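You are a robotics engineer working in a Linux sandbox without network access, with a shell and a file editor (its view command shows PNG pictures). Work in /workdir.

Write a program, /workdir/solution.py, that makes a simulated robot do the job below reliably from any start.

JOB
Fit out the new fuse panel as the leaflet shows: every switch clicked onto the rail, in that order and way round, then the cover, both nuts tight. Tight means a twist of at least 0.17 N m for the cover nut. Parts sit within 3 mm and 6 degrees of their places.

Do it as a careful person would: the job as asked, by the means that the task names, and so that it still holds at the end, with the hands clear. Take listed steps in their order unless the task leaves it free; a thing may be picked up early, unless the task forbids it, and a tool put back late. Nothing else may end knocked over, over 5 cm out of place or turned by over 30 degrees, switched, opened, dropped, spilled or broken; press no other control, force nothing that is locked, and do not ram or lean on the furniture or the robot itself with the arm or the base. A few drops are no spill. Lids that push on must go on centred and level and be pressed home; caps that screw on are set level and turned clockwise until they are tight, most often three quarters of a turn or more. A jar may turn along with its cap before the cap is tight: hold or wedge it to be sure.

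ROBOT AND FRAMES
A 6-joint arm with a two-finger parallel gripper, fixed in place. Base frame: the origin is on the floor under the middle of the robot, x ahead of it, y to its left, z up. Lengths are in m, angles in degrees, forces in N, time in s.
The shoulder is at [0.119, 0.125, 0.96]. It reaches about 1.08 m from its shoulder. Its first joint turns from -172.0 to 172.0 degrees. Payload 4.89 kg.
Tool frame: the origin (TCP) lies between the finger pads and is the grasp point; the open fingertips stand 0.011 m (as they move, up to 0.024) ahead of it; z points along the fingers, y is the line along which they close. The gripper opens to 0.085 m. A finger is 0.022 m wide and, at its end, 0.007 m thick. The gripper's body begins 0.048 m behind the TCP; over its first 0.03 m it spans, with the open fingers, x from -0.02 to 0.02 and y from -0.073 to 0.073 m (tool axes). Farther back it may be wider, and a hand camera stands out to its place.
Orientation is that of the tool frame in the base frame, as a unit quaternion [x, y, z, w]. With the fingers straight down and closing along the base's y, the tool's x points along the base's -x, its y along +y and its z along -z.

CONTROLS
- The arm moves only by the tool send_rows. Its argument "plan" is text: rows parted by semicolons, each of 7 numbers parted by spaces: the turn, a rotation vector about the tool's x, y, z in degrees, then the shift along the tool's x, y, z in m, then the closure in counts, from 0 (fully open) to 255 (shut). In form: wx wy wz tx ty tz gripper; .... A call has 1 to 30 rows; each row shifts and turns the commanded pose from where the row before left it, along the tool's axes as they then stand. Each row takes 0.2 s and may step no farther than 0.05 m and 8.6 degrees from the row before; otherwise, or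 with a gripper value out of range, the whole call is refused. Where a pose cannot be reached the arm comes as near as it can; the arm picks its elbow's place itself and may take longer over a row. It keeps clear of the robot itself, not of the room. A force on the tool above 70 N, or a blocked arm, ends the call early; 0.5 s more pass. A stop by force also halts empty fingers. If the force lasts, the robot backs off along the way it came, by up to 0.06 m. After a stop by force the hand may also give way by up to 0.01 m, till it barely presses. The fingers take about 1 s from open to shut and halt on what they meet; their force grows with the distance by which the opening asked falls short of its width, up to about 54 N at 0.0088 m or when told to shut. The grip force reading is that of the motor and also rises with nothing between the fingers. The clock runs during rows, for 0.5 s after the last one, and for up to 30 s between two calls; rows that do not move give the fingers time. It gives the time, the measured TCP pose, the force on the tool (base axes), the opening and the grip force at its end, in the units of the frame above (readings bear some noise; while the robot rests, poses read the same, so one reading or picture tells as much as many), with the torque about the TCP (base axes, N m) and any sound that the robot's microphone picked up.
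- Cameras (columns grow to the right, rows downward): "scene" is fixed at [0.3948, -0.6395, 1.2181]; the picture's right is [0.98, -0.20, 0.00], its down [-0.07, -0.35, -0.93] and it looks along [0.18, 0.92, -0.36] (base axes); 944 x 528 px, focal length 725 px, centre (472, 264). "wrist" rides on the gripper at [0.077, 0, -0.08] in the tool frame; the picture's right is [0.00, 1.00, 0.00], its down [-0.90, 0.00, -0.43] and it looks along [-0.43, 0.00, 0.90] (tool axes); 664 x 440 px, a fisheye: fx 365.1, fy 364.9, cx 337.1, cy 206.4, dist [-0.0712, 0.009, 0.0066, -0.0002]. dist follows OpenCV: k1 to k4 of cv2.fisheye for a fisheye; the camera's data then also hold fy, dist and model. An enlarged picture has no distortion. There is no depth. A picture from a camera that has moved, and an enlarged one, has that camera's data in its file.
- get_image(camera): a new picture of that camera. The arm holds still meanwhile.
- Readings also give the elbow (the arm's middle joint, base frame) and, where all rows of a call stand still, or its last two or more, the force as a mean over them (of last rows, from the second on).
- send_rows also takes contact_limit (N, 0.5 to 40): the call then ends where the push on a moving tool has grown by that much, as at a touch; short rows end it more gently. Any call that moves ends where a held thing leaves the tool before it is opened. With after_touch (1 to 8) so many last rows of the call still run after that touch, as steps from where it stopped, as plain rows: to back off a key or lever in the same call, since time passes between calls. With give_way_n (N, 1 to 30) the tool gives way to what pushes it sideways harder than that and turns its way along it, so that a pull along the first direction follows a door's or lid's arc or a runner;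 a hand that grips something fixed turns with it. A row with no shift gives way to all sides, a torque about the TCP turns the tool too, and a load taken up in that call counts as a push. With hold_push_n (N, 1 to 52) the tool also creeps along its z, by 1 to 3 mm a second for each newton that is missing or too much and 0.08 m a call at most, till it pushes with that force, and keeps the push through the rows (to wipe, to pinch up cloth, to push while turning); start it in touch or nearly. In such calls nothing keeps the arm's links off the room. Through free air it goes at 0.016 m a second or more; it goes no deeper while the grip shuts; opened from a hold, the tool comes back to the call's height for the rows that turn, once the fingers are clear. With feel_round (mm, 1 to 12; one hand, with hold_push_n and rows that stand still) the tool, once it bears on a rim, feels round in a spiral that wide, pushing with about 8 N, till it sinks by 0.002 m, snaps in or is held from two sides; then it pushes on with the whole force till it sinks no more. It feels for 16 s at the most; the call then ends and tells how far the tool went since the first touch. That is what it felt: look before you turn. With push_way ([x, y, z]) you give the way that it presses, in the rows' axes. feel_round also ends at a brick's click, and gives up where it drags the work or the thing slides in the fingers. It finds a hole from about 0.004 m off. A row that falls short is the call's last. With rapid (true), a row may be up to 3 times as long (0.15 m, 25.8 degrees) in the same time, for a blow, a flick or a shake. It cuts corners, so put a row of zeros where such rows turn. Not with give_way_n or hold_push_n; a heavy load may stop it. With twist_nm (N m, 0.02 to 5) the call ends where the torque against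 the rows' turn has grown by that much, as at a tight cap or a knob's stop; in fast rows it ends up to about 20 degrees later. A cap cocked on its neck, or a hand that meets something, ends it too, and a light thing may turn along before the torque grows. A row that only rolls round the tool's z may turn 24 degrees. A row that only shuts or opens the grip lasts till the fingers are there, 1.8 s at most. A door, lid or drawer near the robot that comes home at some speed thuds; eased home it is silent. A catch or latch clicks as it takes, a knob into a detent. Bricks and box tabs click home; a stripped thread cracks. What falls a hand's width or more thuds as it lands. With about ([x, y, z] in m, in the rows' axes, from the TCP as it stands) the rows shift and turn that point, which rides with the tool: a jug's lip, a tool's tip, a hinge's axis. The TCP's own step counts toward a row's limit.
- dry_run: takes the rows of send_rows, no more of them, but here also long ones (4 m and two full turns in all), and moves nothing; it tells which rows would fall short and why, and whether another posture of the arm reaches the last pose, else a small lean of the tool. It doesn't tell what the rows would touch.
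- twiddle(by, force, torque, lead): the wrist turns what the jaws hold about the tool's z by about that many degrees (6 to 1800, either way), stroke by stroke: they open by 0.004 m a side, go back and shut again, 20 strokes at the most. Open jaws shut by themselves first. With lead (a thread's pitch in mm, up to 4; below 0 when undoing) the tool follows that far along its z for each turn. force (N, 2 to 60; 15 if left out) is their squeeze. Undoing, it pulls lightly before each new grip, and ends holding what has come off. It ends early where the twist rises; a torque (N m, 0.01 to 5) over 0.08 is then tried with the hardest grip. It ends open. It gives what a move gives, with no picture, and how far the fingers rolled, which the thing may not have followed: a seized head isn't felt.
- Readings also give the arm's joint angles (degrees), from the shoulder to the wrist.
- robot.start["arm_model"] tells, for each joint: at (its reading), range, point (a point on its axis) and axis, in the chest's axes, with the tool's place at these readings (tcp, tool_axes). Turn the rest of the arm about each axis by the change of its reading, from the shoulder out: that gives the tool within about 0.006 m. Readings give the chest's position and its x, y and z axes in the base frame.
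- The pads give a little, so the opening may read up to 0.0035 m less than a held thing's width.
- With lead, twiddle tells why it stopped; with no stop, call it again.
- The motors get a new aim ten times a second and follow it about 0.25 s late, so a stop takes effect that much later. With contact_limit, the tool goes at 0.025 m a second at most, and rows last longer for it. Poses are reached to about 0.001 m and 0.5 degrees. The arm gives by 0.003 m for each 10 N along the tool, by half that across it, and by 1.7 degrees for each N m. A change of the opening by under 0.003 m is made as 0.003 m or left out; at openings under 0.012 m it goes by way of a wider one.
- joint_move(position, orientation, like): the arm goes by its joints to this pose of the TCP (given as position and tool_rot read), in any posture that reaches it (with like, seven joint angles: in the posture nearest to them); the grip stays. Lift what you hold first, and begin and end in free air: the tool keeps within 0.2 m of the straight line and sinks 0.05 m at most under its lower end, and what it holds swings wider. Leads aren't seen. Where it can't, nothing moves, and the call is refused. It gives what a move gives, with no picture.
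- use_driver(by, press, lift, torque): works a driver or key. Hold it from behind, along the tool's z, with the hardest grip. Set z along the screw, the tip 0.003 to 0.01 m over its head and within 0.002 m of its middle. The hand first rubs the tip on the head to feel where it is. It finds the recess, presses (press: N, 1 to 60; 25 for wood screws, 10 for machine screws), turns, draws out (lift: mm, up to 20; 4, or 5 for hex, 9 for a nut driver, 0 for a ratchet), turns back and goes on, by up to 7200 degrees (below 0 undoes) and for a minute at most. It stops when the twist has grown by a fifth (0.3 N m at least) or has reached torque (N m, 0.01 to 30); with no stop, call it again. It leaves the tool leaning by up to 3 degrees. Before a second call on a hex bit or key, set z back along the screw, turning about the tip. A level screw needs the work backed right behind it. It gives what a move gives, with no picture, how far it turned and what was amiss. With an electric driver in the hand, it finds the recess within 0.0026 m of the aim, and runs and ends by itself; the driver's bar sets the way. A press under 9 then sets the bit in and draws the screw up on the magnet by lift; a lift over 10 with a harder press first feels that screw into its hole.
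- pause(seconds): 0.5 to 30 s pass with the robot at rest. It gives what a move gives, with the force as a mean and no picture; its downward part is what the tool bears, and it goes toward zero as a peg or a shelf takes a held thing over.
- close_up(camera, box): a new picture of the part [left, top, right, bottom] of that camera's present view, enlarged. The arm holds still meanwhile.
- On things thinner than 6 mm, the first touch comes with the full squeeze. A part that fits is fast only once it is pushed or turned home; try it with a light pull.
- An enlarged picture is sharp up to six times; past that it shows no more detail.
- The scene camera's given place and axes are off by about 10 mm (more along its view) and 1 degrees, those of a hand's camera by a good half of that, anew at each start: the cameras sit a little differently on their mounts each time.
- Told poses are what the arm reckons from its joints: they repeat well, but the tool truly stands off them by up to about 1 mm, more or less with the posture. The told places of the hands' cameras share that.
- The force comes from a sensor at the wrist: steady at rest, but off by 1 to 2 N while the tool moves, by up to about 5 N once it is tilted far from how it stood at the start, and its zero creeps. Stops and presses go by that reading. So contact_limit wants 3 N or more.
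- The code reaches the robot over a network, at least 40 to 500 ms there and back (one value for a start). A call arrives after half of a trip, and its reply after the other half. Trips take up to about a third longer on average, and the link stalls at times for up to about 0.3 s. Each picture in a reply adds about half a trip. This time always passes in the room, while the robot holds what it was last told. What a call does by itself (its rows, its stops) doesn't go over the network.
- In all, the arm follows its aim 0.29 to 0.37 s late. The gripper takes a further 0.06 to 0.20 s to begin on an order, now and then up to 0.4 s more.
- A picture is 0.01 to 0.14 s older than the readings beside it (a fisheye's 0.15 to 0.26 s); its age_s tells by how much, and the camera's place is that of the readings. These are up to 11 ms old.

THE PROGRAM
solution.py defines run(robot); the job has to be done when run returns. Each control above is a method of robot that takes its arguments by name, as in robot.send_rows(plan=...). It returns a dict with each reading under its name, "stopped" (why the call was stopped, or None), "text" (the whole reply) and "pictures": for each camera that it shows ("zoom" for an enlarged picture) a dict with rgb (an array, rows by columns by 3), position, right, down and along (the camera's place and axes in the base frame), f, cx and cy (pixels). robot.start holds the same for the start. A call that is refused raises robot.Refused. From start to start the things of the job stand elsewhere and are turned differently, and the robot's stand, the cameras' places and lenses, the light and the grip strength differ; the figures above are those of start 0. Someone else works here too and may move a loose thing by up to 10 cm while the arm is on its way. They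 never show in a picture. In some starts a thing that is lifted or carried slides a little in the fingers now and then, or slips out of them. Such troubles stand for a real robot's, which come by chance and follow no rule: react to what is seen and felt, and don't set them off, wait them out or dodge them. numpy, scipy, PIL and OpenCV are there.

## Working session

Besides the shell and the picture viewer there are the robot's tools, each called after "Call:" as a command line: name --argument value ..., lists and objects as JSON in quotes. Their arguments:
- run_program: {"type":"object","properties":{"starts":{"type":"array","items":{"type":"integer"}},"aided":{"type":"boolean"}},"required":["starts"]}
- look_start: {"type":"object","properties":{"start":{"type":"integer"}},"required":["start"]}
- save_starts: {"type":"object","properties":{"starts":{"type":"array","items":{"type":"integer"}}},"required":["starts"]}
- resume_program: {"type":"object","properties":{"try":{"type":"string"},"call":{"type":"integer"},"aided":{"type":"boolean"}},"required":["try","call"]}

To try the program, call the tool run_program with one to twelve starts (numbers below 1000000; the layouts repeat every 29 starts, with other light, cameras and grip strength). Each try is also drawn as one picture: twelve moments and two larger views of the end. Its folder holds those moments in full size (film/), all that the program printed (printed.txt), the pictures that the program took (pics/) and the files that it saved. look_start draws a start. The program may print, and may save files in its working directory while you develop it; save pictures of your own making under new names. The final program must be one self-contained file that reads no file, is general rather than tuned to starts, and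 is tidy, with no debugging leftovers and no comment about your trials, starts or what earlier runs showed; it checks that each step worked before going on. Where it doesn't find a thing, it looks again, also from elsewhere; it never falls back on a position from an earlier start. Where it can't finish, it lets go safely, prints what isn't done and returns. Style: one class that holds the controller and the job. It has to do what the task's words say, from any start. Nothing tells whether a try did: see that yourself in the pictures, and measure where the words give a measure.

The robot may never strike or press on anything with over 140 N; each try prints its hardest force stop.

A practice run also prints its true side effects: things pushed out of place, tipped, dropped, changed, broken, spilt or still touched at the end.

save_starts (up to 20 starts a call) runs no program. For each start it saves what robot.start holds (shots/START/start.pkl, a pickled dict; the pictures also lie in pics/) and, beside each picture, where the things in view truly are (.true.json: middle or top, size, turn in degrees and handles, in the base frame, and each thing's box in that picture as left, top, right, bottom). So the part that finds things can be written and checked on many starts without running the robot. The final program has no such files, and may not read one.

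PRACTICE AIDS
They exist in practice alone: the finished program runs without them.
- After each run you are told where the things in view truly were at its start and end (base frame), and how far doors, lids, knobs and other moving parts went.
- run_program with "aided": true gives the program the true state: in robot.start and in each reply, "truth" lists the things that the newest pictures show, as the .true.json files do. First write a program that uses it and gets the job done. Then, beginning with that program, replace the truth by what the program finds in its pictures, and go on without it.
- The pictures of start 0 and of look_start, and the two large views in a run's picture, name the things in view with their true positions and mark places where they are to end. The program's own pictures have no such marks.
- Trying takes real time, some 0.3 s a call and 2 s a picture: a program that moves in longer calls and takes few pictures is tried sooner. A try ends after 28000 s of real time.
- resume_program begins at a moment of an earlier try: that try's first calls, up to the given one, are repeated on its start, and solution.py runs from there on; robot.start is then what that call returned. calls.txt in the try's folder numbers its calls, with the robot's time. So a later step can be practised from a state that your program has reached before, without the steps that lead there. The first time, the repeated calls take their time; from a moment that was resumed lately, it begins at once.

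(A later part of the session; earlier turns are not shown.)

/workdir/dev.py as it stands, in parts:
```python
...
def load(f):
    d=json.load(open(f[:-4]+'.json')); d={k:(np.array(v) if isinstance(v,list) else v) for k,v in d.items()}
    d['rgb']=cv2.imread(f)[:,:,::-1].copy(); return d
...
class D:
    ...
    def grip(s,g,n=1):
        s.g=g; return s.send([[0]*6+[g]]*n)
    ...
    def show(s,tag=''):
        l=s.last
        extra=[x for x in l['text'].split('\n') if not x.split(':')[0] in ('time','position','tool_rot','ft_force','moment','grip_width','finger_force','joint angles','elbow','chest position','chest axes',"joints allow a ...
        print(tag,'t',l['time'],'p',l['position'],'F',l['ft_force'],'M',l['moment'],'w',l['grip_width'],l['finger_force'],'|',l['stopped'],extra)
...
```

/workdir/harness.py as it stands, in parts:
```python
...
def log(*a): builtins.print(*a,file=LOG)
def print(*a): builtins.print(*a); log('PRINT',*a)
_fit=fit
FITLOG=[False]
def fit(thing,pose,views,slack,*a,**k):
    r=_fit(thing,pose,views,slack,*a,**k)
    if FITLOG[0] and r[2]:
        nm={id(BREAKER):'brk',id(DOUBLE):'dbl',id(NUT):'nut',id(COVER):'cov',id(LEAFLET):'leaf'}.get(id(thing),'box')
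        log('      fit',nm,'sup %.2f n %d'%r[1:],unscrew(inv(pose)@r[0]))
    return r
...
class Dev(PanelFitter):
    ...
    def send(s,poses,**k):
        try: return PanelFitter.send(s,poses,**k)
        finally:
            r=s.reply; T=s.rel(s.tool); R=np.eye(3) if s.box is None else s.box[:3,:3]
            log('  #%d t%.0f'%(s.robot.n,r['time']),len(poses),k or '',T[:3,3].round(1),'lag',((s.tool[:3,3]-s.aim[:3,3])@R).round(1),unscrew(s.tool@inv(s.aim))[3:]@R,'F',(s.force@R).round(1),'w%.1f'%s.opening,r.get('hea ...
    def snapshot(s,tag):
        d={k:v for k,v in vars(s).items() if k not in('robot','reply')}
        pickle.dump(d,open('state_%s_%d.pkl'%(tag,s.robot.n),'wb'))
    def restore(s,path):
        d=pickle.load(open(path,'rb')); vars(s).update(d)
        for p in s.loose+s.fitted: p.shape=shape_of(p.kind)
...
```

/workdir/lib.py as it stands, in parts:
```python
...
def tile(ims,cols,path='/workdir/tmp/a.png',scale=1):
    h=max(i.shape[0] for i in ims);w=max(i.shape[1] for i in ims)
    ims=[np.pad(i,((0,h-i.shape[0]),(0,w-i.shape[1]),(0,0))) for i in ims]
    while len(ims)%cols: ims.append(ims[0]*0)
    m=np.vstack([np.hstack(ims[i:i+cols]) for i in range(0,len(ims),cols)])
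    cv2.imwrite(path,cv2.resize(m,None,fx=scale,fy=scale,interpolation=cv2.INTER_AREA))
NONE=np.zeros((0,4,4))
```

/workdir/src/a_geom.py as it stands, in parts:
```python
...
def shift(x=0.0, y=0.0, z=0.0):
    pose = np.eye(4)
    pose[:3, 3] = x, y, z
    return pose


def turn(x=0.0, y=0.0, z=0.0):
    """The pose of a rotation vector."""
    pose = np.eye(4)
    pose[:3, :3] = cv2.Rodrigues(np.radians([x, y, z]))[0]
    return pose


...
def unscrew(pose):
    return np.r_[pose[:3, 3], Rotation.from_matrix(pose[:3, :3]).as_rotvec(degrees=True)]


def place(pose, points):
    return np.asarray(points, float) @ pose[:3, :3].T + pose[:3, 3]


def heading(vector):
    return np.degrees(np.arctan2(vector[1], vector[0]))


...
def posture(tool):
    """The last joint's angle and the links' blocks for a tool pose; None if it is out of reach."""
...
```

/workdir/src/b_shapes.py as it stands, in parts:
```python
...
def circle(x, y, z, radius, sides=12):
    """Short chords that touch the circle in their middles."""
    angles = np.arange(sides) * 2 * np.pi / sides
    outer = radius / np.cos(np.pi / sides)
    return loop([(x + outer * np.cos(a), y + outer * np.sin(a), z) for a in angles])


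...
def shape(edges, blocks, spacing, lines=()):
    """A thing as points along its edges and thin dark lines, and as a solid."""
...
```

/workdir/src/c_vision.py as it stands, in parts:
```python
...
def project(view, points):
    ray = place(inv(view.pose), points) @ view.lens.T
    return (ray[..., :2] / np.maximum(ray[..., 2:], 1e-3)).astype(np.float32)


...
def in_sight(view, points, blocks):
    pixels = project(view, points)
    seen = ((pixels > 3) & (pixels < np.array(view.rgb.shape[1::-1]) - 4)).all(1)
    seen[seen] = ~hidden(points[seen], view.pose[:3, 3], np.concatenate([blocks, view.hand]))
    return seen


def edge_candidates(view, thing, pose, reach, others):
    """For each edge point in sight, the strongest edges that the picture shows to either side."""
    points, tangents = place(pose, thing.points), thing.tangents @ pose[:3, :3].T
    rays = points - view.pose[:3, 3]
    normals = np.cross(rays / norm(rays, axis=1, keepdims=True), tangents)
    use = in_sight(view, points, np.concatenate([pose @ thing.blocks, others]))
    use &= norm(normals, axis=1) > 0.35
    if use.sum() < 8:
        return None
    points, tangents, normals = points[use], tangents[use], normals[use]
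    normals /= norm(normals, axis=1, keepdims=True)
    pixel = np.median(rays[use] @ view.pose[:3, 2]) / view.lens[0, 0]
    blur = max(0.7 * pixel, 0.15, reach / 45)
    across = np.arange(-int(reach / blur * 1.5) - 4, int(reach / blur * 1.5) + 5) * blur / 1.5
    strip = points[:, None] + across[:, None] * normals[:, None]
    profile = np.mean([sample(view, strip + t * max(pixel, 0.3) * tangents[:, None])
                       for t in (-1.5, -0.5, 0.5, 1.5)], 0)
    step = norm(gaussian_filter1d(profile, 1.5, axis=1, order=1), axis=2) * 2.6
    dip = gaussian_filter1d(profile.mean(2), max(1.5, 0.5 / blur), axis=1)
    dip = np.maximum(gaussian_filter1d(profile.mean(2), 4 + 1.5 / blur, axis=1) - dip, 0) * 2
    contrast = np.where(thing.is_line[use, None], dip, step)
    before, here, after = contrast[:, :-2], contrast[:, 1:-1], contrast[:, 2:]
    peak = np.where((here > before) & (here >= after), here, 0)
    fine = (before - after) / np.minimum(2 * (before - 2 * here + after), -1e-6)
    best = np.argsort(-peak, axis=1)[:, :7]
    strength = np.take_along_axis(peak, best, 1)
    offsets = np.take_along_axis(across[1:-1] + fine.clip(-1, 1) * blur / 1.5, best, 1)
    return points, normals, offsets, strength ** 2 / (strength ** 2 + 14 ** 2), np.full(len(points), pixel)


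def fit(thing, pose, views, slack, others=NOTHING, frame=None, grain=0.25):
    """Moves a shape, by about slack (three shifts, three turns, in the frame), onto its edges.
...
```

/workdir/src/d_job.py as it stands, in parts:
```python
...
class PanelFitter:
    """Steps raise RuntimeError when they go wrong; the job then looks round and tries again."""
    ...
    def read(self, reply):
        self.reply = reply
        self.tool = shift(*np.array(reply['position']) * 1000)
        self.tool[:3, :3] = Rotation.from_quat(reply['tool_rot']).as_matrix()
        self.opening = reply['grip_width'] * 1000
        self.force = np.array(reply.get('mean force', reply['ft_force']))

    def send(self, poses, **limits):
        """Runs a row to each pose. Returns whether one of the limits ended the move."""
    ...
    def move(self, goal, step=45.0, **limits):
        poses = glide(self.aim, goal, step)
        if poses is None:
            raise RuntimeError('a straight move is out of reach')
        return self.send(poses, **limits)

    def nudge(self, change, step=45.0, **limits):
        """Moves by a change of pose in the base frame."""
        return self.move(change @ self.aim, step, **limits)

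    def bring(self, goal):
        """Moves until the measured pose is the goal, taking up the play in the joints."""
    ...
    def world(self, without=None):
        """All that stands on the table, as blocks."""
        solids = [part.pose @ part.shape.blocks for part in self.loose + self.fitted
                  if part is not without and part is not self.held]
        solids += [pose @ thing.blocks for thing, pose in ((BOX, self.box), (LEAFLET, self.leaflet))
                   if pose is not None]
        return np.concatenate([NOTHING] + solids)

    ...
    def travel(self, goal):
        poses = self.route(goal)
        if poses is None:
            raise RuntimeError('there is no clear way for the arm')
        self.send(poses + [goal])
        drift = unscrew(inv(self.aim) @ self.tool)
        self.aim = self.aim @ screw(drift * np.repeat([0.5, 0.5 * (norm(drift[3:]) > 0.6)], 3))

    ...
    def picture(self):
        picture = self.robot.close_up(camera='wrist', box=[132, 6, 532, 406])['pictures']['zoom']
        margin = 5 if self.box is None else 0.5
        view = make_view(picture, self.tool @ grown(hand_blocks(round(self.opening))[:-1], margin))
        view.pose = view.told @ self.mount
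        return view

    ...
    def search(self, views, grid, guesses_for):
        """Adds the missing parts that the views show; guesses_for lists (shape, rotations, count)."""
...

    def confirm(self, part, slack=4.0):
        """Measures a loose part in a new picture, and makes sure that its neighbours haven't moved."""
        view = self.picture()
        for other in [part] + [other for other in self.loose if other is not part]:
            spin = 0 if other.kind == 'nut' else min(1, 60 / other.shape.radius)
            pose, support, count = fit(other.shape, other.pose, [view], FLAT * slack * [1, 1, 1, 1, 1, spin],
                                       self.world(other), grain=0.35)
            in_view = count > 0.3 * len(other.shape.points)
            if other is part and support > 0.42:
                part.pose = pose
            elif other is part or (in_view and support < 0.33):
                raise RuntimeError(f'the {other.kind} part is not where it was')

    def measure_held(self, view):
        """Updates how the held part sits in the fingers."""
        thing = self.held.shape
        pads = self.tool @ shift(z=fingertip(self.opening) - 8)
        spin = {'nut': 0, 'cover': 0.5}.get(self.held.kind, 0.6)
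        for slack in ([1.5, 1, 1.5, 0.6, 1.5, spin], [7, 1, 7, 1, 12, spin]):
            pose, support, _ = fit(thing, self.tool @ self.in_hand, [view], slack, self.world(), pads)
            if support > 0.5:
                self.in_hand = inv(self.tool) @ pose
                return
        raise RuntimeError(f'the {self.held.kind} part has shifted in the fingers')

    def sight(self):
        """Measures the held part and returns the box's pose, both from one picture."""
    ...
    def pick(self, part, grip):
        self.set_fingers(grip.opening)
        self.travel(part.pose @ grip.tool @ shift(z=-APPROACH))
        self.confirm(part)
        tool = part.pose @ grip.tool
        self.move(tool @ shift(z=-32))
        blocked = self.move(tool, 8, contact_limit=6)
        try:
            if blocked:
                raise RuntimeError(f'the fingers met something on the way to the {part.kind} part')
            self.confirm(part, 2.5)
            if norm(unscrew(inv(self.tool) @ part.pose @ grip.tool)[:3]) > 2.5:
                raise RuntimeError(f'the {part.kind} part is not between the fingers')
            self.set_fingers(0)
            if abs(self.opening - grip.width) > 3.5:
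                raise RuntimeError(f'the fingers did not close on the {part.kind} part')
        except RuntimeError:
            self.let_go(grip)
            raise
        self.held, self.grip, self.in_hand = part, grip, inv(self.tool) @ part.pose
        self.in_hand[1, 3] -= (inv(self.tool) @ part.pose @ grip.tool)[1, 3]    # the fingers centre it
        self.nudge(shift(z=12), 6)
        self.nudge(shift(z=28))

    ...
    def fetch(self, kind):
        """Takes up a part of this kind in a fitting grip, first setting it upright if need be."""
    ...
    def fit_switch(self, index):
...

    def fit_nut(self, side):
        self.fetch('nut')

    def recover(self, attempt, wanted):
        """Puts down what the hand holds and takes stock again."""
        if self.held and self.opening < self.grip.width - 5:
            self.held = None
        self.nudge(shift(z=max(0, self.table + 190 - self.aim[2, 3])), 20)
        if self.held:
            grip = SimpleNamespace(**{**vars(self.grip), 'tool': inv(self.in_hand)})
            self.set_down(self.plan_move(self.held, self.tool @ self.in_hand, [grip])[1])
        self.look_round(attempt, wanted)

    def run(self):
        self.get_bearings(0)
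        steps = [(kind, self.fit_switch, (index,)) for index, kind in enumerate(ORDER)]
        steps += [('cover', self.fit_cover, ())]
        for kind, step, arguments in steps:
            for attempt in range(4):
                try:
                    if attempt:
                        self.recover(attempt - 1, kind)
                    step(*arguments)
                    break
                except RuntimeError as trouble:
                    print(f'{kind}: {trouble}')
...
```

View /workdir/runs/019_start30/film.png

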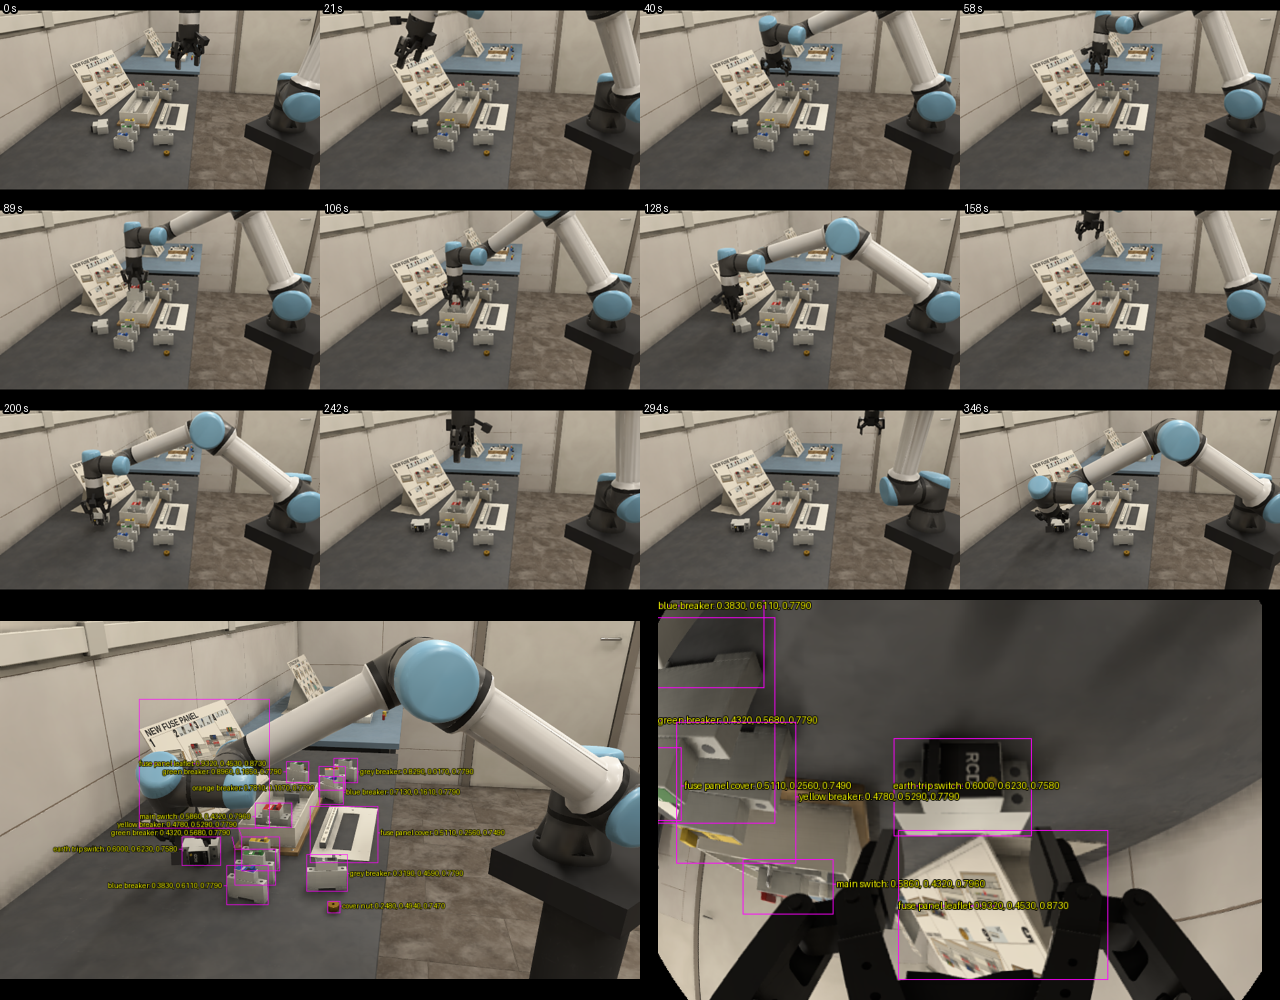

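```bash
cd /workdir && ls runs/019_start30/pics | head -20; ls runs/019_start30/pics | wc -l; du -sh runs/019_start30/pics runs/019_start30; df -h /workdir | tail -1; head -8 runs/019_start30/calls.txt | cut -c1-200; python3 -c "
import cv2,glob
for f in sorted(glob.glob('runs/019_start30/pics/*.png'))[:6]: print(f,cv2.imread(f).shape)"
```

```text
000_scene.json
000_scene.png
000_wrist.json
000_wrist.png
005_zoom.json
005_zoom.png
007_zoom.json
007_zoom.png
010_zoom.json
010_zoom.png
012_zoom.json
012_zoom.png
015_zoom.json
015_zoom.png
017_zoom.json
017_zoom.png
020_zoom.json
020_zoom.png
022_zoom.json
022_zoom.png
122
33M	runs/019_start30/pics
51M	runs/019_start30
/dev/vda        252G  2.4G   79G   3% /
1 1.0 s send_rows
2 2.3 s send_rows
3 9.3 s send_rows
4 9.5 s close_up
5 12.1 s send_rows
6 12.4 s close_up
7 15.0 s send_rows
8 15.2 s close_up
runs/019_start30/pics/000_scene.png (528, 944, 3)
runs/019_start30/pics/000_wrist.png (440, 664, 3)
runs/019_start30/pics/005_zoom.png (664, 664, 3)
runs/019_start30/pics/007_zoom.png (664, 664, 3)
runs/019_start30/pics/010_zoom.png (664, 664, 3)
runs/019_start30/pics/012_zoom.png (664, 664, 3)
```

```bash
cd /workdir && python3 - <<'E'
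p='harness.py'; s=open(p).read()
s=s.replace("""        log('      fit',nm,""","""        pickle.dump(dict(n=views[0].n,nm=nm,thing=thing if nm=='box' else None,pose=pose,slack=slack,a=a,k=k,r=r),FITS); FITS.flush()
        log('      fit',nm,""")
s=s.replace("FITLOG=[False]","FITLOG=[False]; QUIET=[0]; FITS=open('fits.pkl','ab')")
s=s.replace("""    def snapshot(s,tag):""","""    def picture(s):
        v=PanelFitter.picture(s); v.n=s.robot.n
        pickle.dump(SimpleNamespace(**{**vars(v),'rgb':cv2.imencode('.png',v.rgb.astype('u1'))[1],'tool':s.tool}),open('view%d.pkl'%v.n,'wb'))
        return v
    def look_from(s,poses):
        QUIET[0]+=1
        try: return PanelFitter.look_from(s,poses)
        finally: QUIET[0]-=1
    def snapshot(s,tag):""")
s=s.replace("""            log('  #%d t%.0f'""","""            if not QUIET[0] or r['stopped'] or 'out of reach' in r['text']: log('  #%d t%.0f'""")
open(p,'w').write(s)
E
cat >> lib.py <<'E'
SH={'brk':BREAKER,'dbl':DOUBLE,'nut':NUT,'cov':COVER,'leaf':LEAFLET}
def rundir(r): return glob.glob('/workdir/runs/%03d_*'%int(r))[0]
def load_view(r,n):
    v=pickle.load(open(rundir(r)+'/view%d.pkl'%n,'rb')); v.rgb=cv2.imdecode(v.rgb,1).astype('f4'); return v
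def load_fits(r):
    f=open(rundir(r)+'/fits.pkl','rb'); out=[]
    while True:
        try: d=pickle.load(f)
        except EOFError: return out
        d['thing']=d['thing'] or SH[d['nm']]; out.append(d)
E
cat > show.py <<'E'
# show.py run n1 n2 ...  (n may be given as n:raw) : overlays of the logged fits
import sys
exec(open('/workdir/lib.py').read())
r=sys.argv[1]; fits=load_fits(r); ims=[]
for a in sys.argv[2:]:
    n=int(a.split(':')[0]); v=load_view(r,n); im=None
    base=v.rgb[:,:,::-1].astype('u1').copy()
    for d in fits:
        if d['n']==n and ':' not in a:
            T=d['r'][0]; th=d['thing']; oth=d['a'][0] if d['a'] else NONE
            X=place(T,th.points); ok=in_sight(v,X,np.concatenate([T@th.blocks,oth]))
            for u in project(v,X[ok]): cv2.circle(base,tuple(int(x) for x in u*16),16,(0,0,255) if d['nm']!='box' else (255,0,255),-1,cv2.LINE_AA,4)
    cv2.putText(base,a,(5,20),0,.7,(0,255,0),2); ims.append(base)
tile(ims,min(len(ims),3) if len(ims)!=4 else 2,scale=1 if len(ims)<3 else .75)
E
grep -n "def restore" -A3 harness.py
cat > solution.py <<'E'
exec(open('/workdir/harness.py').read())
def run(robot):
    d=Dev(robot); d.restore('/workdir/runs/019_start30/state_fit_switch1_138.pkl')
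    try: d.fit_switch(1)
    except RuntimeError as e: print(e)
E
```

```text
42:    def restore(s,path):
43-        d=pickle.load(open(path,'rb')); vars(s).update(d)
44-        for p in s.loose+s.fitted: p.shape=shape_of(p.kind)
45-    def take_stock(s,views):
```

Call:
resume_program --try "019_start30" --call 138

```text
start 30: the program ran to its end; ended at 278 s after 8 calls; force stops 0; side effects: none; picture: runs/020_start30/film.png
truly, at the start (base frame, m): fuse panel cover middle [0.511, 0.256, 0.749], turned -45.0 degrees; main switch middle [0.867, 0.237, 0.779], turned -27.0 degrees; earth trip switch middle [0.591, 0.629, 0.758], turned 66.0 degrees; grey breaker middle [0.319, 0.459, 0.779], turned -33.0 degrees; grey breaker middle [0.829, 0.017, 0.779], turned -70.0 degrees; blue breaker middle [0.713, 0.161, 0.779], turned -78.0 degrees; blue breaker middle [0.383, 0.611, 0.779], turned -56.0 degrees; orange breaker middle [0.781, 0.107, 0.779], turned -33.0 degrees; green breaker middle [0.432, 0.568, 0.779], turned -43.0 degrees; yellow breaker middle [0.478, 0.529, 0.779], turned -46.0 degrees; green breaker middle [0.896, 0.165, 0.779], turned -72.0 degrees; cover nut middle [0.248, 0.494, 0.747], turned 18.0 degrees
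truly, at the end (base frame, m): fuse panel cover middle [0.511, 0.256, 0.749], turned -45.0 degrees; main switch middle [0.586, 0.432, 0.796], turned -45.0 degrees; earth trip switch middle [0.6, 0.623, 0.758], turned 150.0 degrees; grey breaker middle [0.319, 0.459, 0.779], turned -33.0 degrees; grey breaker middle [0.829, 0.017, 0.779], turned -70.0 degrees; blue breaker middle [0.713, 0.161, 0.779], turned -78.0 degrees; blue breaker middle [0.383, 0.611, 0.779], turned -56.0 degrees; orange breaker middle [0.781, 0.107, 0.779], turned -33.0 degrees; green breaker middle [0.432, 0.568, 0.779], turned -43.0 degrees; yellow breaker middle [0.478, 0.529, 0.779], turned -46.0 degrees; green breaker middle [0.896, 0.165, 0.779], turned -72.0 degrees; cover nut middle [0.248, 0.494, 0.747], turned 18.0 degrees; fuse panel leaflet middle [0.932, 0.453, 0.873], turned -54.0 degrees
the black part is not between the fingers
```

```bash
cd /workdir && cat runs/020_start30/log.txt | cut -c1-200; ls runs/020_start30 | grep view; python3 show.py 20 3 6
```

```text
FIT_SWITCH #0 1
PLAN_MOVE #0 black
   plan 1.5s width 45 grip [  19.9     0.     72.38   -0.   -140.     -0.  ] goal [-180.    175.      0.      0.      0.    -15.04]
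PICK #0 black
  #1 t266 2  [ 403.4 -145.8  384.4] lag [-0.5 -1.2 -0.1] [-0.17  0.19 -0.29] F [ 1.7 -0.8 -1.9] w54.4   
  #2 t271 22  [-293.4  126.1   76.6] lag [0.4 1.1 0.2] [-0.09  0.13 -0.37] F [ 0.9  1.4 -1.7] w54.4   
CONFIRM #2 black
      fit dbl sup 0.43 n 225 [ 0.   -0.52  1.01 -0.35 -0.    0.  ]
      fit brk sup 0.60 n 57 [ 1.17 -0.67 -0.   -0.   -0.   -0.88]
  #4 t272 1  [-274.4  131.8   58.8] lag [-0.4  1.7  0.4] [-0.09  0.13 -0.03] F [ 1.1  1.3 -1.4] w54.1   
  #5 t275 4 {'contact_limit': 6} [-250.1  136.5   38. ] lag [0.1 0.5 0.2] [-0.09  0.13 -0.03] F [ 1.2  1.5 -1.7] w54.4   
CONFIRM #5 black
      fit dbl sup 0.54 n 186 [-0.    0.99 -2.92  1.06  0.   -0.  ]
LET_GO #6
  #7 t276 2  [-250.2  136.5   38.1] lag [0.  0.4 0.3] [-0.09  0.13 -0.03] F [ 1.   1.4 -1.5] w54.4   
  #8 t278 4  [-294.4  125.8   76.3] lag [ 0.4  0.9 -0.1] [-0.04  0.04 -0.01] F [ 1.1  1.4 -1.7] w54.4   
PRINT the black part is not between the fingers
view3.pkl
view6.pkl
```

View /workdir/tmp/a.png

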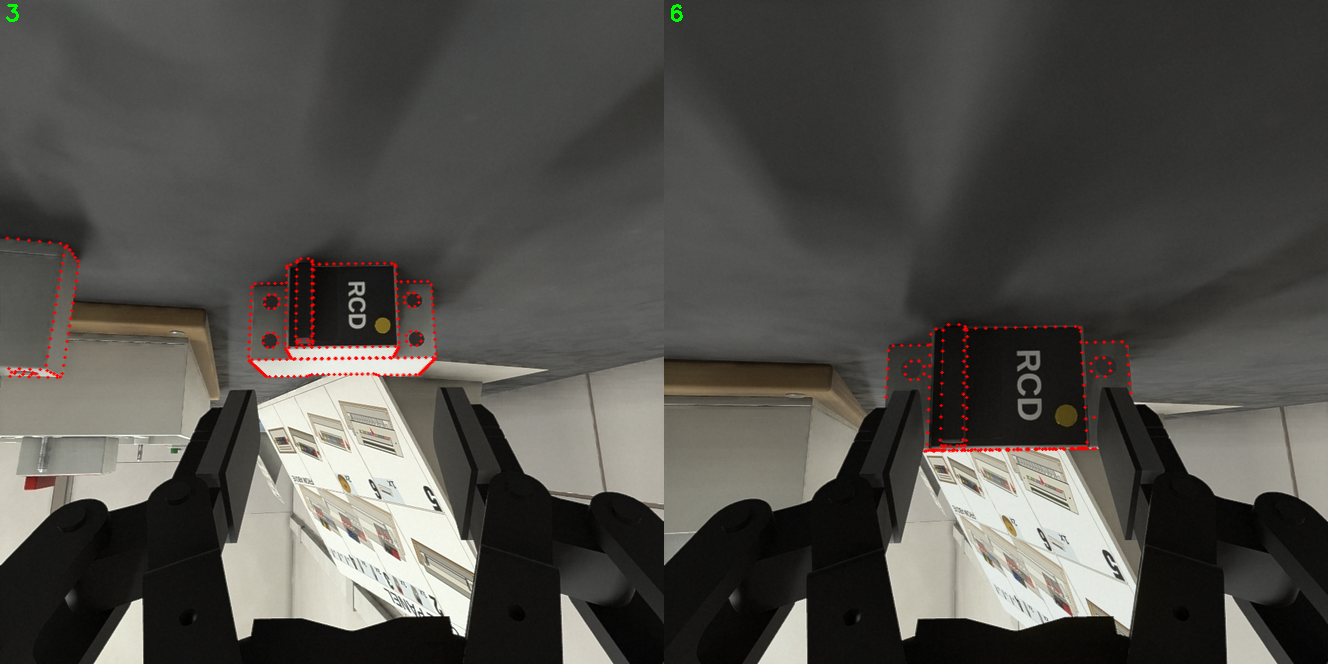

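```bash
cd /workdir && python3 - <<'E'
p='src/c_vision.py'; s=open(p).read()
s=s.replace("""    return points, normals, offsets, strength ** 2 / (strength ** 2 + 14 ** 2), np.full(len(points), pixel)
""","""    faint = np.clip(np.take_along_axis(profile.mean(2)[:, 1:-1], best, 1) / 8, 5, 14)
    weights = strength ** 2 / (strength ** 2 + faint ** 2)
    return points, normals, offsets, weights, np.full(len(points), pixel)
""")
open(p,'w').write(s)
E
cat > tmp/t1.py <<'E'
exec(open('/workdir/lib.py').read())
for d in load_fits(20):
    v=load_view(20,d['n'])
    for sl in ([4,4,0,0,0,3],[4,4,1,0,0,3],[3,3,1,.3,.3,3]):
        r=fit(d['thing'],d['pose'],[v],sl,*d['a'],**d['k'])
        print(d['n'],d['nm'],sl,'%.2f'%r[1],r[2],unscrew(r[0]@inv(d['pose']))[3:],place(r[0],d['thing'].middle))
E
python3 tmp/t1.py; ls tmp/*.py; ls runs | tr '\n' ' '
```

```text
3 dbl [4, 4, 0, 0, 0, 3] 0.50 225 [-0.  -0.  -0.2] [599.12 623.6  758.01]
3 dbl [4, 4, 1, 0, 0, 3] 0.54 227 [ 0.   -0.    1.66] [602.52 622.22 757.52]
3 dbl [3, 3, 1, 0.3, 0.3, 3] 0.56 227 [-0.06 -0.39  1.68] [602.35 622.32 757.39]
3 brk [4, 4, 0, 0, 0, 3] 0.68 57 [-0.    0.   -0.83] [478.63 527.86 778.58]
3 brk [4, 4, 1, 0, 0, 3] 0.72 57 [-0.    0.   -0.81] [479.13 526.84 778.2 ]
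3 brk [3, 3, 1, 0.3, 0.3, 3] 0.72 57 [-0.04  0.01 -0.88] [479.02 527.05 778.27]
6 dbl [4, 4, 0, 0, 0, 3] 0.68 185 [0.   0.   1.13] [601.68 622.38 758.01]
6 dbl [4, 4, 1, 0, 0, 3] 0.68 186 [0.   0.   1.08] [601.82 622.26 757.91]
6 dbl [3, 3, 1, 0.3, 0.3, 3] 0.69 185 [0.06 0.18 1.14] [601.67 622.39 757.91]
tmp/collect.py
tmp/hand.py
tmp/t.py
tmp/t1.py
tmp/t_cal.py
003_start2 004_start2 005_start2 006_start2 007_start2 008_start2 009_start2 010_start2 011_start2 012_start0 013_start0 014_start13 015_start30 015_start34 015_start36 015_start42 015_start43 015_start45 015_start49 015_start50 015_start52 015_start56 016_start50 017_start50 018_start30 019_start30 020_start30 
```

```bash
cd /workdir && python3 - <<'E'
p='src/d_job.py'; s=open(p).read()
old=s[s.index("    def confirm(self"):s.index("    def measure_held")]
new='''    def confirm(self, part, slack=4.0):
        """Measures a loose part in a new picture, and makes sure that its neighbours haven't moved."""
        view = self.picture()
        for other in [part] + [other for other in self.loose if other is not part]:
            spin = 0 if other.kind == 'nut' else min(1, 60 / other.shape.radius)
            pose, support, count = fit(other.shape, other.pose, [view], [slack, slack, 0.4, 0, 0, spin * slack],
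                                       self.world(other), grain=0.35)
            in_view = count > 0.3 * len(other.shape.points)
            if other is part and support > 0.42:
                part.pose = shift(z=part.pose[2, 3] - pose[2, 3]) @ pose
            elif other is part or (in_view and support < 0.33):
                raise RuntimeError(f'the {other.kind} part is not where it was')

'''
s=s.replace(old,new)
s=s.replace("""            if norm(unscrew(inv(self.tool) @ part.pose @ grip.tool)[:3]) > 2.5:
""","""            if (abs(inv(self.tool) @ part.pose @ grip.tool)[:3, 3] > (4, 3, 4.5)).any():
""")
old=s[s.index("    def fit_nut(self"):s.index("    def recover")]
new='''    def fit_nut(self, side):
        self.fetch('nut')
        self.start_nut(side)
        self.tighten(side)

    def over_stud(self, side, height, box, yaw):
        """The upright tool's pose that holds the nut's underside at this height on the stud's axis."""
        upright = shift(*place(box, [STUD_X * side, 0, height])) @ turn(z=heading(box[:3, 0]) + yaw) @ DOWN
        return upright @ shift(*-self.in_hand[:3, 3])

    def start_nut(self, side):
        """Sets the nut on its stud and gives it the first turn."""
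        yaw = next(yaw for yaw in range(0, 360, 5)
                   if (arm := posture(self.over_stud(side, STUD_TOP, self.box, yaw))) and arm.roll < -160)
        self.travel(self.over_stud(side, STUD_TOP + 25, self.box, yaw))
        self.move(self.over_stud(side, STUD_TOP + 5, self.sight(), yaw))
        self.bring(self.over_stud(side, STUD_TOP + 3, self.sight(), yaw))
        self.nudge(shift(z=-13), 1.5, contact_limit=4)
        self.send([self.aim] * 5, hold_push_n=5)
        self.send([self.aim @ turn(z=12 * i) for i in range(1, 27)], hold_push_n=5, twist_nm=0.15)

    def tighten(self, side):
        pass

'''
s=s.replace(old,new)
open(p,'w').write(s)
E
cat > solution.py <<'E'
exec(open('/workdir/harness.py').read())
def run(robot):
    Dev(robot).run()
E
cat > summ.py <<'E'
# summ.py first last : one block per run with the troubles
import sys,glob,re
a=int(sys.argv[1]); b=int(sys.argv[2]) if len(sys.argv)>2 else a
for d in sorted(glob.glob('/workdir/runs/*')):
    n=int(d.split('/')[-1].split('_')[0])
    if a<=n<=b:
        L=open(d+'/log.txt').read().split('\n'); print(d.split('/')[-1],'picks',sum(l.startswith('PICK') for l in L),'snaps',sum('snap' in l for l in L))
        for i,l in enumerate(L):
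            if l.startswith('PRINT'):
                prev=[x for x in L[:i] if x.startswith('  #')][-1]
                print('   L%d'%(i+1),prev.split()[0],re.search(r'\[[^\]]*\]',prev).group(0),l[6:])
E
```

```text
(no output)
```

Call:
run_program --starts '[30,1,3,4]'

```text
start 30: the program ran to its end; ended at 588 s after 341 calls; force stops 0; side effects: none; picture: runs/021_start30/film.png
truly, at the start (base frame, m): fuse panel cover middle [0.511, 0.256, 0.749], turned -45.0 degrees; main switch middle [0.867, 0.237, 0.779], turned -27.0 degrees; earth trip switch middle [0.591, 0.629, 0.758], turned 66.0 degrees; grey breaker middle [0.319, 0.459, 0.779], turned -33.0 degrees; grey breaker middle [0.829, 0.017, 0.779], turned -70.0 degrees; blue breaker middle [0.713, 0.161, 0.779], turned -78.0 degrees; blue breaker middle [0.383, 0.611, 0.779], turned -56.0 degrees; orange breaker middle [0.781, 0.107, 0.779], turned -33.0 degrees; green breaker middle [0.432, 0.568, 0.779], turned -43.0 degrees; yellow breaker middle [0.478, 0.529, 0.779], turned -46.0 degrees; green breaker middle [0.896, 0.165, 0.779], turned -72.0 degrees; cover nut middle [0.248, 0.494, 0.747], turned 18.0 degrees
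truly, at the end (base frame, m): fuse panel cover middle [0.651, 0.368, 0.815], turned -45.0 degrees; main switch middle [0.586, 0.432, 0.796], turned -45.0 degrees; earth trip switch middle [0.612, 0.406, 0.796], turned -45.0 degrees; grey breaker middle [0.631, 0.387, 0.796], turned -45.0 degrees; grey breaker middle [0.644, 0.374, 0.796], turned -45.0 degrees; blue breaker middle [0.67, 0.348, 0.796], turned -45.0 degrees; blue breaker middle [0.657, 0.361, 0.796], turned -45.0 degrees; orange breaker middle [0.683, 0.336, 0.796], turned -45.0 degrees; green breaker middle [0.721, 0.297, 0.796], turned -45.0 degrees; yellow breaker middle [0.708, 0.31, 0.796], turned -45.0 degrees; green breaker middle [0.696, 0.323, 0.796], turned -45.0 degrees; cover nut middle [0.248, 0.494, 0.747], turned 18.0 degrees; cover nut middle [0.988, 0.085, 0.747], turned 83.0 degrees; fuse panel leaflet middle [0.932, 0.453, 0.873], turned -54.0 degrees
black: the black part slipped out of the fingers

start 1: the program ran to its end; ended at 607 s after 336 calls; force stops 0; side effects: none; picture: runs/021_start1/film.png
truly, at the start (base frame, m): fuse panel cover middle [0.511, 0.256, 0.749], turned -45.0 degrees; main switch middle [0.867, 0.237, 0.779], turned -27.0 degrees; earth trip switch middle [0.591, 0.629, 0.758], turned 66.0 degrees; grey breaker middle [0.319, 0.459, 0.779], turned -33.0 degrees; grey breaker middle [0.829, 0.018, 0.779], turned -70.0 degrees; blue breaker middle [0.713, 0.161, 0.779], turned -78.0 degrees; blue breaker middle [0.383, 0.611, 0.779], turned -56.0 degrees; orange breaker middle [0.781, 0.107, 0.779], turned -33.0 degrees; green breaker middle [0.432, 0.568, 0.779], turned -43.0 degrees; yellow breaker middle [0.478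, 0.529, 0.779], turned -46.0 degrees; green breaker middle [0.896, 0.165, 0.779], turned -72.0 degrees; cover nut middle [0.248, 0.494, 0.747], turned 18.0 degrees; cover nut middle [0.988, 0.085, 0.747], turned 83.0 degrees
truly, at the end (base frame, m): fuse panel cover middle [0.651, 0.368, 0.815], turned -45.0 degrees; main switch middle [0.586, 0.432, 0.796], turned -45.0 degrees; earth trip switch middle [0.612, 0.406, 0.796], turned -45.0 degrees; grey breaker middle [0.631, 0.387, 0.796], turned -45.0 degrees; grey breaker middle [0.644, 0.374, 0.796], turned -45.0 degrees; blue breaker middle [0.67, 0.348, 0.796], turned -45.0 degrees; blue breaker middle [0.657, 0.361, 0.796], turned -45.0 degrees; orange breaker middle [0.683, 0.336, 0.796], turned -45.0 degrees; green breaker middle [0.696, 0.323, 0.796], turned -45.0 degrees; yellow breaker middle [0.708, 0.31, 0.796], turned -45.0 degrees; green breaker middle [0.721, 0.297, 0.796], turned -45.0 degrees; cover nut middle [0.248, 0.494, 0.747], turned 18.0 degrees; cover nut middle [0.988, 0.085, 0.747], turned 83.0 degrees; fuse panel leaflet middle [0.932, 0.453, 0.873], turned -54.0 degrees
black: the black part slipped out of the fingers

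start 3: the program ran to its end; ended at 159 s after 82 calls; force stops 0; side effects: fb main is still touched; picture: runs/021_start3/film.png
truly, at the start (base frame, m): fuse panel cover middle [0.512, 0.243, 0.749], turned -44.0 degrees; main switch middle [0.775, 0.194, 0.758], turned 144.0 degrees; earth trip switch middle [0.343, 0.665, 0.758], turned 160.0 degrees; grey breaker middle [0.333, 0.462, 0.779], turned -21.0 degrees; grey breaker middle [0.894, 0.096, 0.779], turned -13.0 degrees; blue breaker middle [0.672, 0.121, 0.779], turned -56.0 degrees; blue breaker middle [0.485, 0.646, 0.779], turned -80.0 degrees; orange breaker middle [0.739, 0.074, 0.779], turned -46.0 degrees; green breaker middle [0.412, 0.452, 0.779], turned -41.0 degrees; yellow breaker middle [0.398, 0.586, 0.779], turned -19.0 degrees; green breaker middle [0.901, 0.189, 0.779], turned -35.0 degrees; cover nut middle [0.296, 0.369, 0.747], turned -67.0 degrees; cover nut middle [0.872, 0.263, 0.747], turned 69.0 degrees
truly, at the end (base frame, m): fuse panel cover middle [0.512, 0.243, 0.749], turned -44.0 degrees; main switch middle [0.82, 0.196, 0.897], turned -90.0 degrees; earth trip switch middle [0.343, 0.665, 0.758], turned 160.0 degrees; grey breaker middle [0.333, 0.462, 0.779], turned -21.0 degrees; grey breaker middle [0.894, 0.096, 0.779], turned -13.0 degrees; blue breaker middle [0.672, 0.121, 0.779], turned -56.0 degrees; blue breaker middle [0.485, 0.646, 0.779], turned -80.0 degrees; orange breaker middle [0.739, 0.074, 0.779], turned -46.0 degrees; green breaker middle [0.412, 0.452, 0.779], turned -41.0 degrees; yellow breaker middle [0.398, 0.586, 0.779], turned -19.0 degrees; green breaker middle [0.901, 0.189, 0.779], turned -35.0 degrees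; cover nut middle [0.296, 0.369, 0.747], turned -67.0 degrees; cover nut middle [0.872, 0.263, 0.747], turned 69.0 degrees; fuse panel leaflet middle [0.861, 0.543, 0.873], turned -31.0 degrees
red: there is no clear way for the arm
red: there is no clear way for the arm
red: there is no clear way for the arm
red: there is no clear way for the arm
not done: red

start 4: the program ran to its end; ended at 562 s after 368 calls; force stops 0; side effects: none; picture: runs/021_start4/film.png
truly, at the start (base frame, m): fuse panel cover middle [0.495, 0.192, 0.749], turned -42.0 degrees; main switch middle [1.027, 0.092, 0.758], turned 98.0 degrees; earth trip switch middle [0.446, 0.529, 0.758], turned 25.0 degrees; grey breaker middle [0.334, 0.47, 0.779], turned -74.0 degrees; grey breaker middle [0.846, 0.029, 0.779], turned -71.0 degrees; blue breaker middle [0.646, 0.043, 0.779], turned -44.0 degrees; blue breaker middle [0.332, 0.604, 0.779], turned -22.0 degrees; orange breaker middle [0.735, 0.069, 0.779], turned -53.0 degrees; green breaker middle [0.381, 0.371, 0.779], turned -29.0 degrees; yellow breaker middle [0.251, 0.491, 0.779], turned -56.0 degrees; green breaker middle [0.816, 0.215, 0.779], turned -63.0 degrees; cover nut middle [0.291, 0.331, 0.747], turned -140.0 degrees; cover nut middle [0.645, -0.042, 0.747], turned 74.0 degrees
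truly, at the end (base frame, m): fuse panel cover middle [0.615, 0.332, 0.815], turned -45.0 degrees; main switch middle [0.551, 0.397, 0.796], turned -45.0 degrees; earth trip switch middle [0.577, 0.371, 0.796], turned -45.0 degrees; grey breaker middle [0.609, 0.339, 0.796], turned -45.0 degrees; grey breaker middle [0.596, 0.352, 0.796], turned -45.0 degrees; blue breaker middle [0.622, 0.326, 0.796], turned -45.0 degrees; blue breaker middle [0.634, 0.313, 0.796], turned -45.0 degrees; orange breaker middle [0.647, 0.3, 0.796], turned -45.0 degrees; green breaker middle [0.66, 0.287, 0.796], turned -45.0 degrees; yellow breaker middle [0.673, 0.274, 0.796], turned -45.0 degrees; green breaker middle [0.686, 0.262, 0.796], turned -45.0 degrees; cover nut middle [0.291, 0.331, 0.747], turned -140.0 degrees; cover nut middle [0.645, -0.042, 0.747], turned 74.0 degrees; fuse panel leaflet middle [0.839, 0.441, 0.873], turned -50.0 degrees
```

```bash
cd /workdir && python3 summ.py 21; grep -n -B12 PRINT runs/021_start1/log.txt | cut -c1-180;  grep -n -B3 PRINT runs/021_start30/log.txt | cut -c1-180; sed -n 4,70p runs/021_start3/log.txt | cut -c1-180 | grep -v "fit brk"
```

```text
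021_start1 picks 13 snaps 10
   L65 #66 [-218.9  157.4   79.1] black: the black part slipped out of the fingers
021_start3 picks 3 snaps 0
   L112 #79 [241.1  -1.4 110.4] red: there is no clear way for the arm
   L118 #80 [240.8  -1.4 189.8] red: there is no clear way for the arm
   L124 #81 [240.9  -1.3 189.4] red: there is no clear way for the arm
   L130 #82 [240.9  -1.3 189.4] red: there is no clear way for the arm
   L131 #82 [240.9  -1.3 189.4] not done: red
021_start30 picks 13 snaps 10
   L69 #69 [-210.9  152.5   78.9] black: the black part slipped out of the fingers
021_start4 picks 14 snaps 10
53-CONFIRM #58 black
54-      fit dbl sup 0.69 n 237 [-0.41  0.57 -0.21  0.26  0.    0.  ]
55-      fit brk sup 0.78 n 36 [ 0.38 -0.79 -0.03 -0.   -0.   -0.32]
56-  #60 t122 1  [-233.8  164.6   73.6] lag [ 0.1  0.6 -0.1] [-0.36 -0.04 -0.05] F [ 0.1 -0.1  0.2] w54.4   
57-  #61 t124 5 {'contact_limit': 6} [-233.8  165.    41.3] lag [ 0.1  1.  -0.4] [-0.36 -0.04 -0.05] F [-0.1  0.2  0. ] w54.4   
58-CONFIRM #61 black
59-      fit dbl sup 0.72 n 168 [-0.58  0.01 -0.44  0.03  0.   -0.  ]
60-  #63 t127 2  [-233.7  165.1   41.5] lag [ 0.2  1.1 -0.2] [-0.36 -0.04 -0.05] F [-0.1  0.   0.4] w45.1   
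61-  #64 t128 3  [-233.7  165.1   53.4] lag [ 0.2  1.1 -0.3] [-0.22  0.05 -0.05] F [ 0.4 -0.1 -2.1] w45.1   
62-  #65 t130 1  [-233.9  165.1   80.8] lag [ 0.1  1.1 -0.9] [-0.22  0.05 -0.05] F [ 0.1  0.1 -1.9] w45.1   
63-SET_DOWN #65
64-  #66 t134 38  [-218.9  157.4   79.1] lag [0. 0. 0.] [-0.  0.  0.] F [ 0.1  0.7 -0.1] w5.8  stopped in row 18: the held thing left the tool; t 
65:PRINT black: the black part slipped out of the fingers
66-  #68 t127 1  [-234.5  164.3   81.4] lag [-0.1  0.3 -0.3] [-0.   -0.   -0.35] F [ 0.1 -0.4 -2.4] w44.8   
67-SET_DOWN #68
68-  #69 t133 38  [-210.9  152.5   78.9] lag [0. 0. 0.] [0. 0. 0.] F [-0.1 -0.3 -0.4] w13.4  stopped in row 29: the held thing left the tool; t 
69:PRINT black: the black part slipped out of the fingers
FIT_SWITCH #34 0
PLAN_MOVE #34 red
   plan 2.4s width 47 grip [ 12.24 -40.25  23.5   64.26 -76.58 -76.58] goal [277.18   9.98  17.93  11.8  -89.44  11.8 ]
PICK #34 red
  #35 t80 2  [-11.3  11.6 227.8] lag [ 0.2 -0.1 -0.1] [-0.13  0.11 -0.06] F [-0.1 -0.5  0.1] w56.3   
  #36 t85 22  [235.4 -82.6  89.8] lag [-0.8 -1.2  0.5] [ 0.08  0.17 -0.14] F [0.4 0.1 0.4] w56.3   
CONFIRM #36 red
      fit dbl sup 0.83 n 188 [-0.86  0.55  0.32 -0.06  0.   -0.  ]
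      fit nut sup 0.60 n 68 [-0.63 -0.84 -0.09 -0.   -0.   -0.  ]
  #38 t87 1  [233.8 -76.2  62.2] lag [-0.9 -0.1  0.5] [ 0.08  0.17 -0.08] F [ 0.4 -0.6  0.5] w56.3   
  #39 t89 5 {'contact_limit': 6} [233.1 -71.3  30.6] lag [-0.5 -0.6  0.4] [ 0.08  0.17 -0.08] F [ 0.2 -0.6  1.1] w56.3   
CONFIRM #39 red
      fit dbl sup 0.68 n 112 [-0.49  0.71  0.34  0.38  0.   -0.  ]
  #41 t92 2  [233.3 -71.2  30.1] lag [-0.3 -0.5 -0.1] [ 0.12  0.27 -0.01] F [ 0.1 -0.5  0.9] w46.8   
  #42 t93 3  [232.9 -71.3  41.9] lag [-0.6 -0.6 -0.3] [-0.06  0.09 -0.08] F [-0.4 -0.4 -2.3] w46.8   
  #43 t94 1  [233.2 -71.1  70.1] lag [-0.3 -0.4 -0.1] [-0.06  0.09 -0.08] F [-0.2 -0.1 -2.2] w46.8   
SET_DOWN #43
  #44 t96 4  [264.7 -36.2  64.7] lag [-0.5 -0.3 -0.4] [ 0.26  0.08 -0.22] F [ 0.4  0.1 -2.4] w46.8   
MEASURE_HELD #45
      fit dbl sup 0.80 n 44 [-0.16  0.3  -0.11 -0.15  0.03 -1.32]
   slide [-0.88 -0.01  1.15  0.17 -1.14 -0.28]
  #46 t98 1  [265.9 -36.3  39.5] lag [ 0.7 -0.3  0.3] [ 0.1  -0.04  0.08] F [ 0.2 -0.2 -2. ] w46.8   
MEASURE_HELD #47
      fit dbl sup 0.81 n 45 [-0.05  0.34  0.21 -0.05  0.04 -0.18]
   slide [-1.18  0.22  1.36  0.14 -1.32 -0.22]
  #48 t100 1  [265.9 -36.2  35. ] lag [ 0.4  0.1 -0.4] [0.08 0.21 0.04] F [-0.2 -0.4 -1.4] w46.8   
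  #49 t102 6 {'contact_limit': 4} [265.9 -36.1  31.1] lag [0.4 0.2 0. ] [0.52 0.09 0.03] F [ 0.2 -0.2 -2. ] w46.8  stopped in row 6: the force on the tool changed by 
LET_GO #49
  #50 t103 2  [265.8 -35.8  30.9] lag [ 0.3  0.4 -0.2] [-0.01 -0.13  0.12] F [ 0.2 -0.2 -0.2] w56.0   
  #51 t105 4  [267.9 -44.6  90.8] lag [-0.1  0.3  0.4] [-0.01 -0.13  0.12] F [ 0.  -0.1  0.1] w56.0   
CONFIRM #51 red
      fit dbl sup 0.83 n 192 [-1.04 -1.34 -0.88 -0.3   0.   -0.  ]
      fit nut sup 0.64 n 40 [ 0.32 -1.42 -0.06 -0.    0.    0.  ]
PLAN_MOVE #52 red
   plan 0.3s width 45 grip [  20.62    0.     69.9  -155.88   -0.     90.  ] goal [240.     0.     0.     0.     0.   -44.97]
PICK #52 red
  #53 t107 2  [267.8 -44.7  90.6] lag [-0.2  0.2  0.2] [-0.01 -0.13  0.12] F [-0.  -0.   0.1] w53.3   
  #54 t111 15  [181.4 -16.7  90. ] lag [-0.3 -0.2 -0.5] [ 0.11 -0.23 -0.07] F [-0.4  0.3  0.8] w53.3   
CONFIRM #54 red
      fit dbl sup 0.85 n 195 [-0.47 -0.02 -0.02  0.07  0.   -0.  ]
      fit nut sup 0.39 n 66 [-1.17 -0.02 -0.03 -0.   -0.    0.  ]
  #56 t113 1  [195.4 -12.7  66. ] lag [ 0.   0.4 -0.3] [-0.1  -0.09 -0.18] F [-0.5  0.5  0.3] w53.3   
  #57 t116 5 {'contact_limit': 6} [211.3  -9.2  38.1] lag [ 0.4 -0.2 -0.5] [-0.1  -0.09 -0.18] F [-0.9  0.5  1. ] w53.3   
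CONFIRM #57 red
      fit dbl sup 0.90 n 154 [-0.49  0.09 -0.1   0.02  0.   -0.  ]
      fit nut sup 0.45 n 67 [-0.13 -0.45 -0.08 -0.   -0.   -0.  ]
  #59 t118 2  [211.3  -8.8  38.8] lag [0.4 0.2 0.2] [-0.01 -0.04 -0.15] F [-0.7  0.3  1.2] w44.8   
  #60 t120 3  [211.1  -9.   50.2] lag [ 0.3 -0.1 -0.4] [-0.06  0.06 -0.16] F [-0.4 -0.1 -1.6] w44.8   
  #61 t121 1  [210.1  -8.8  78.1] lag [-0.7  0.2 -0.5] [-0.06  0.06 -0.16] F [-1.   1.  -2.1] w44.8   
SET_DOWN #61
```

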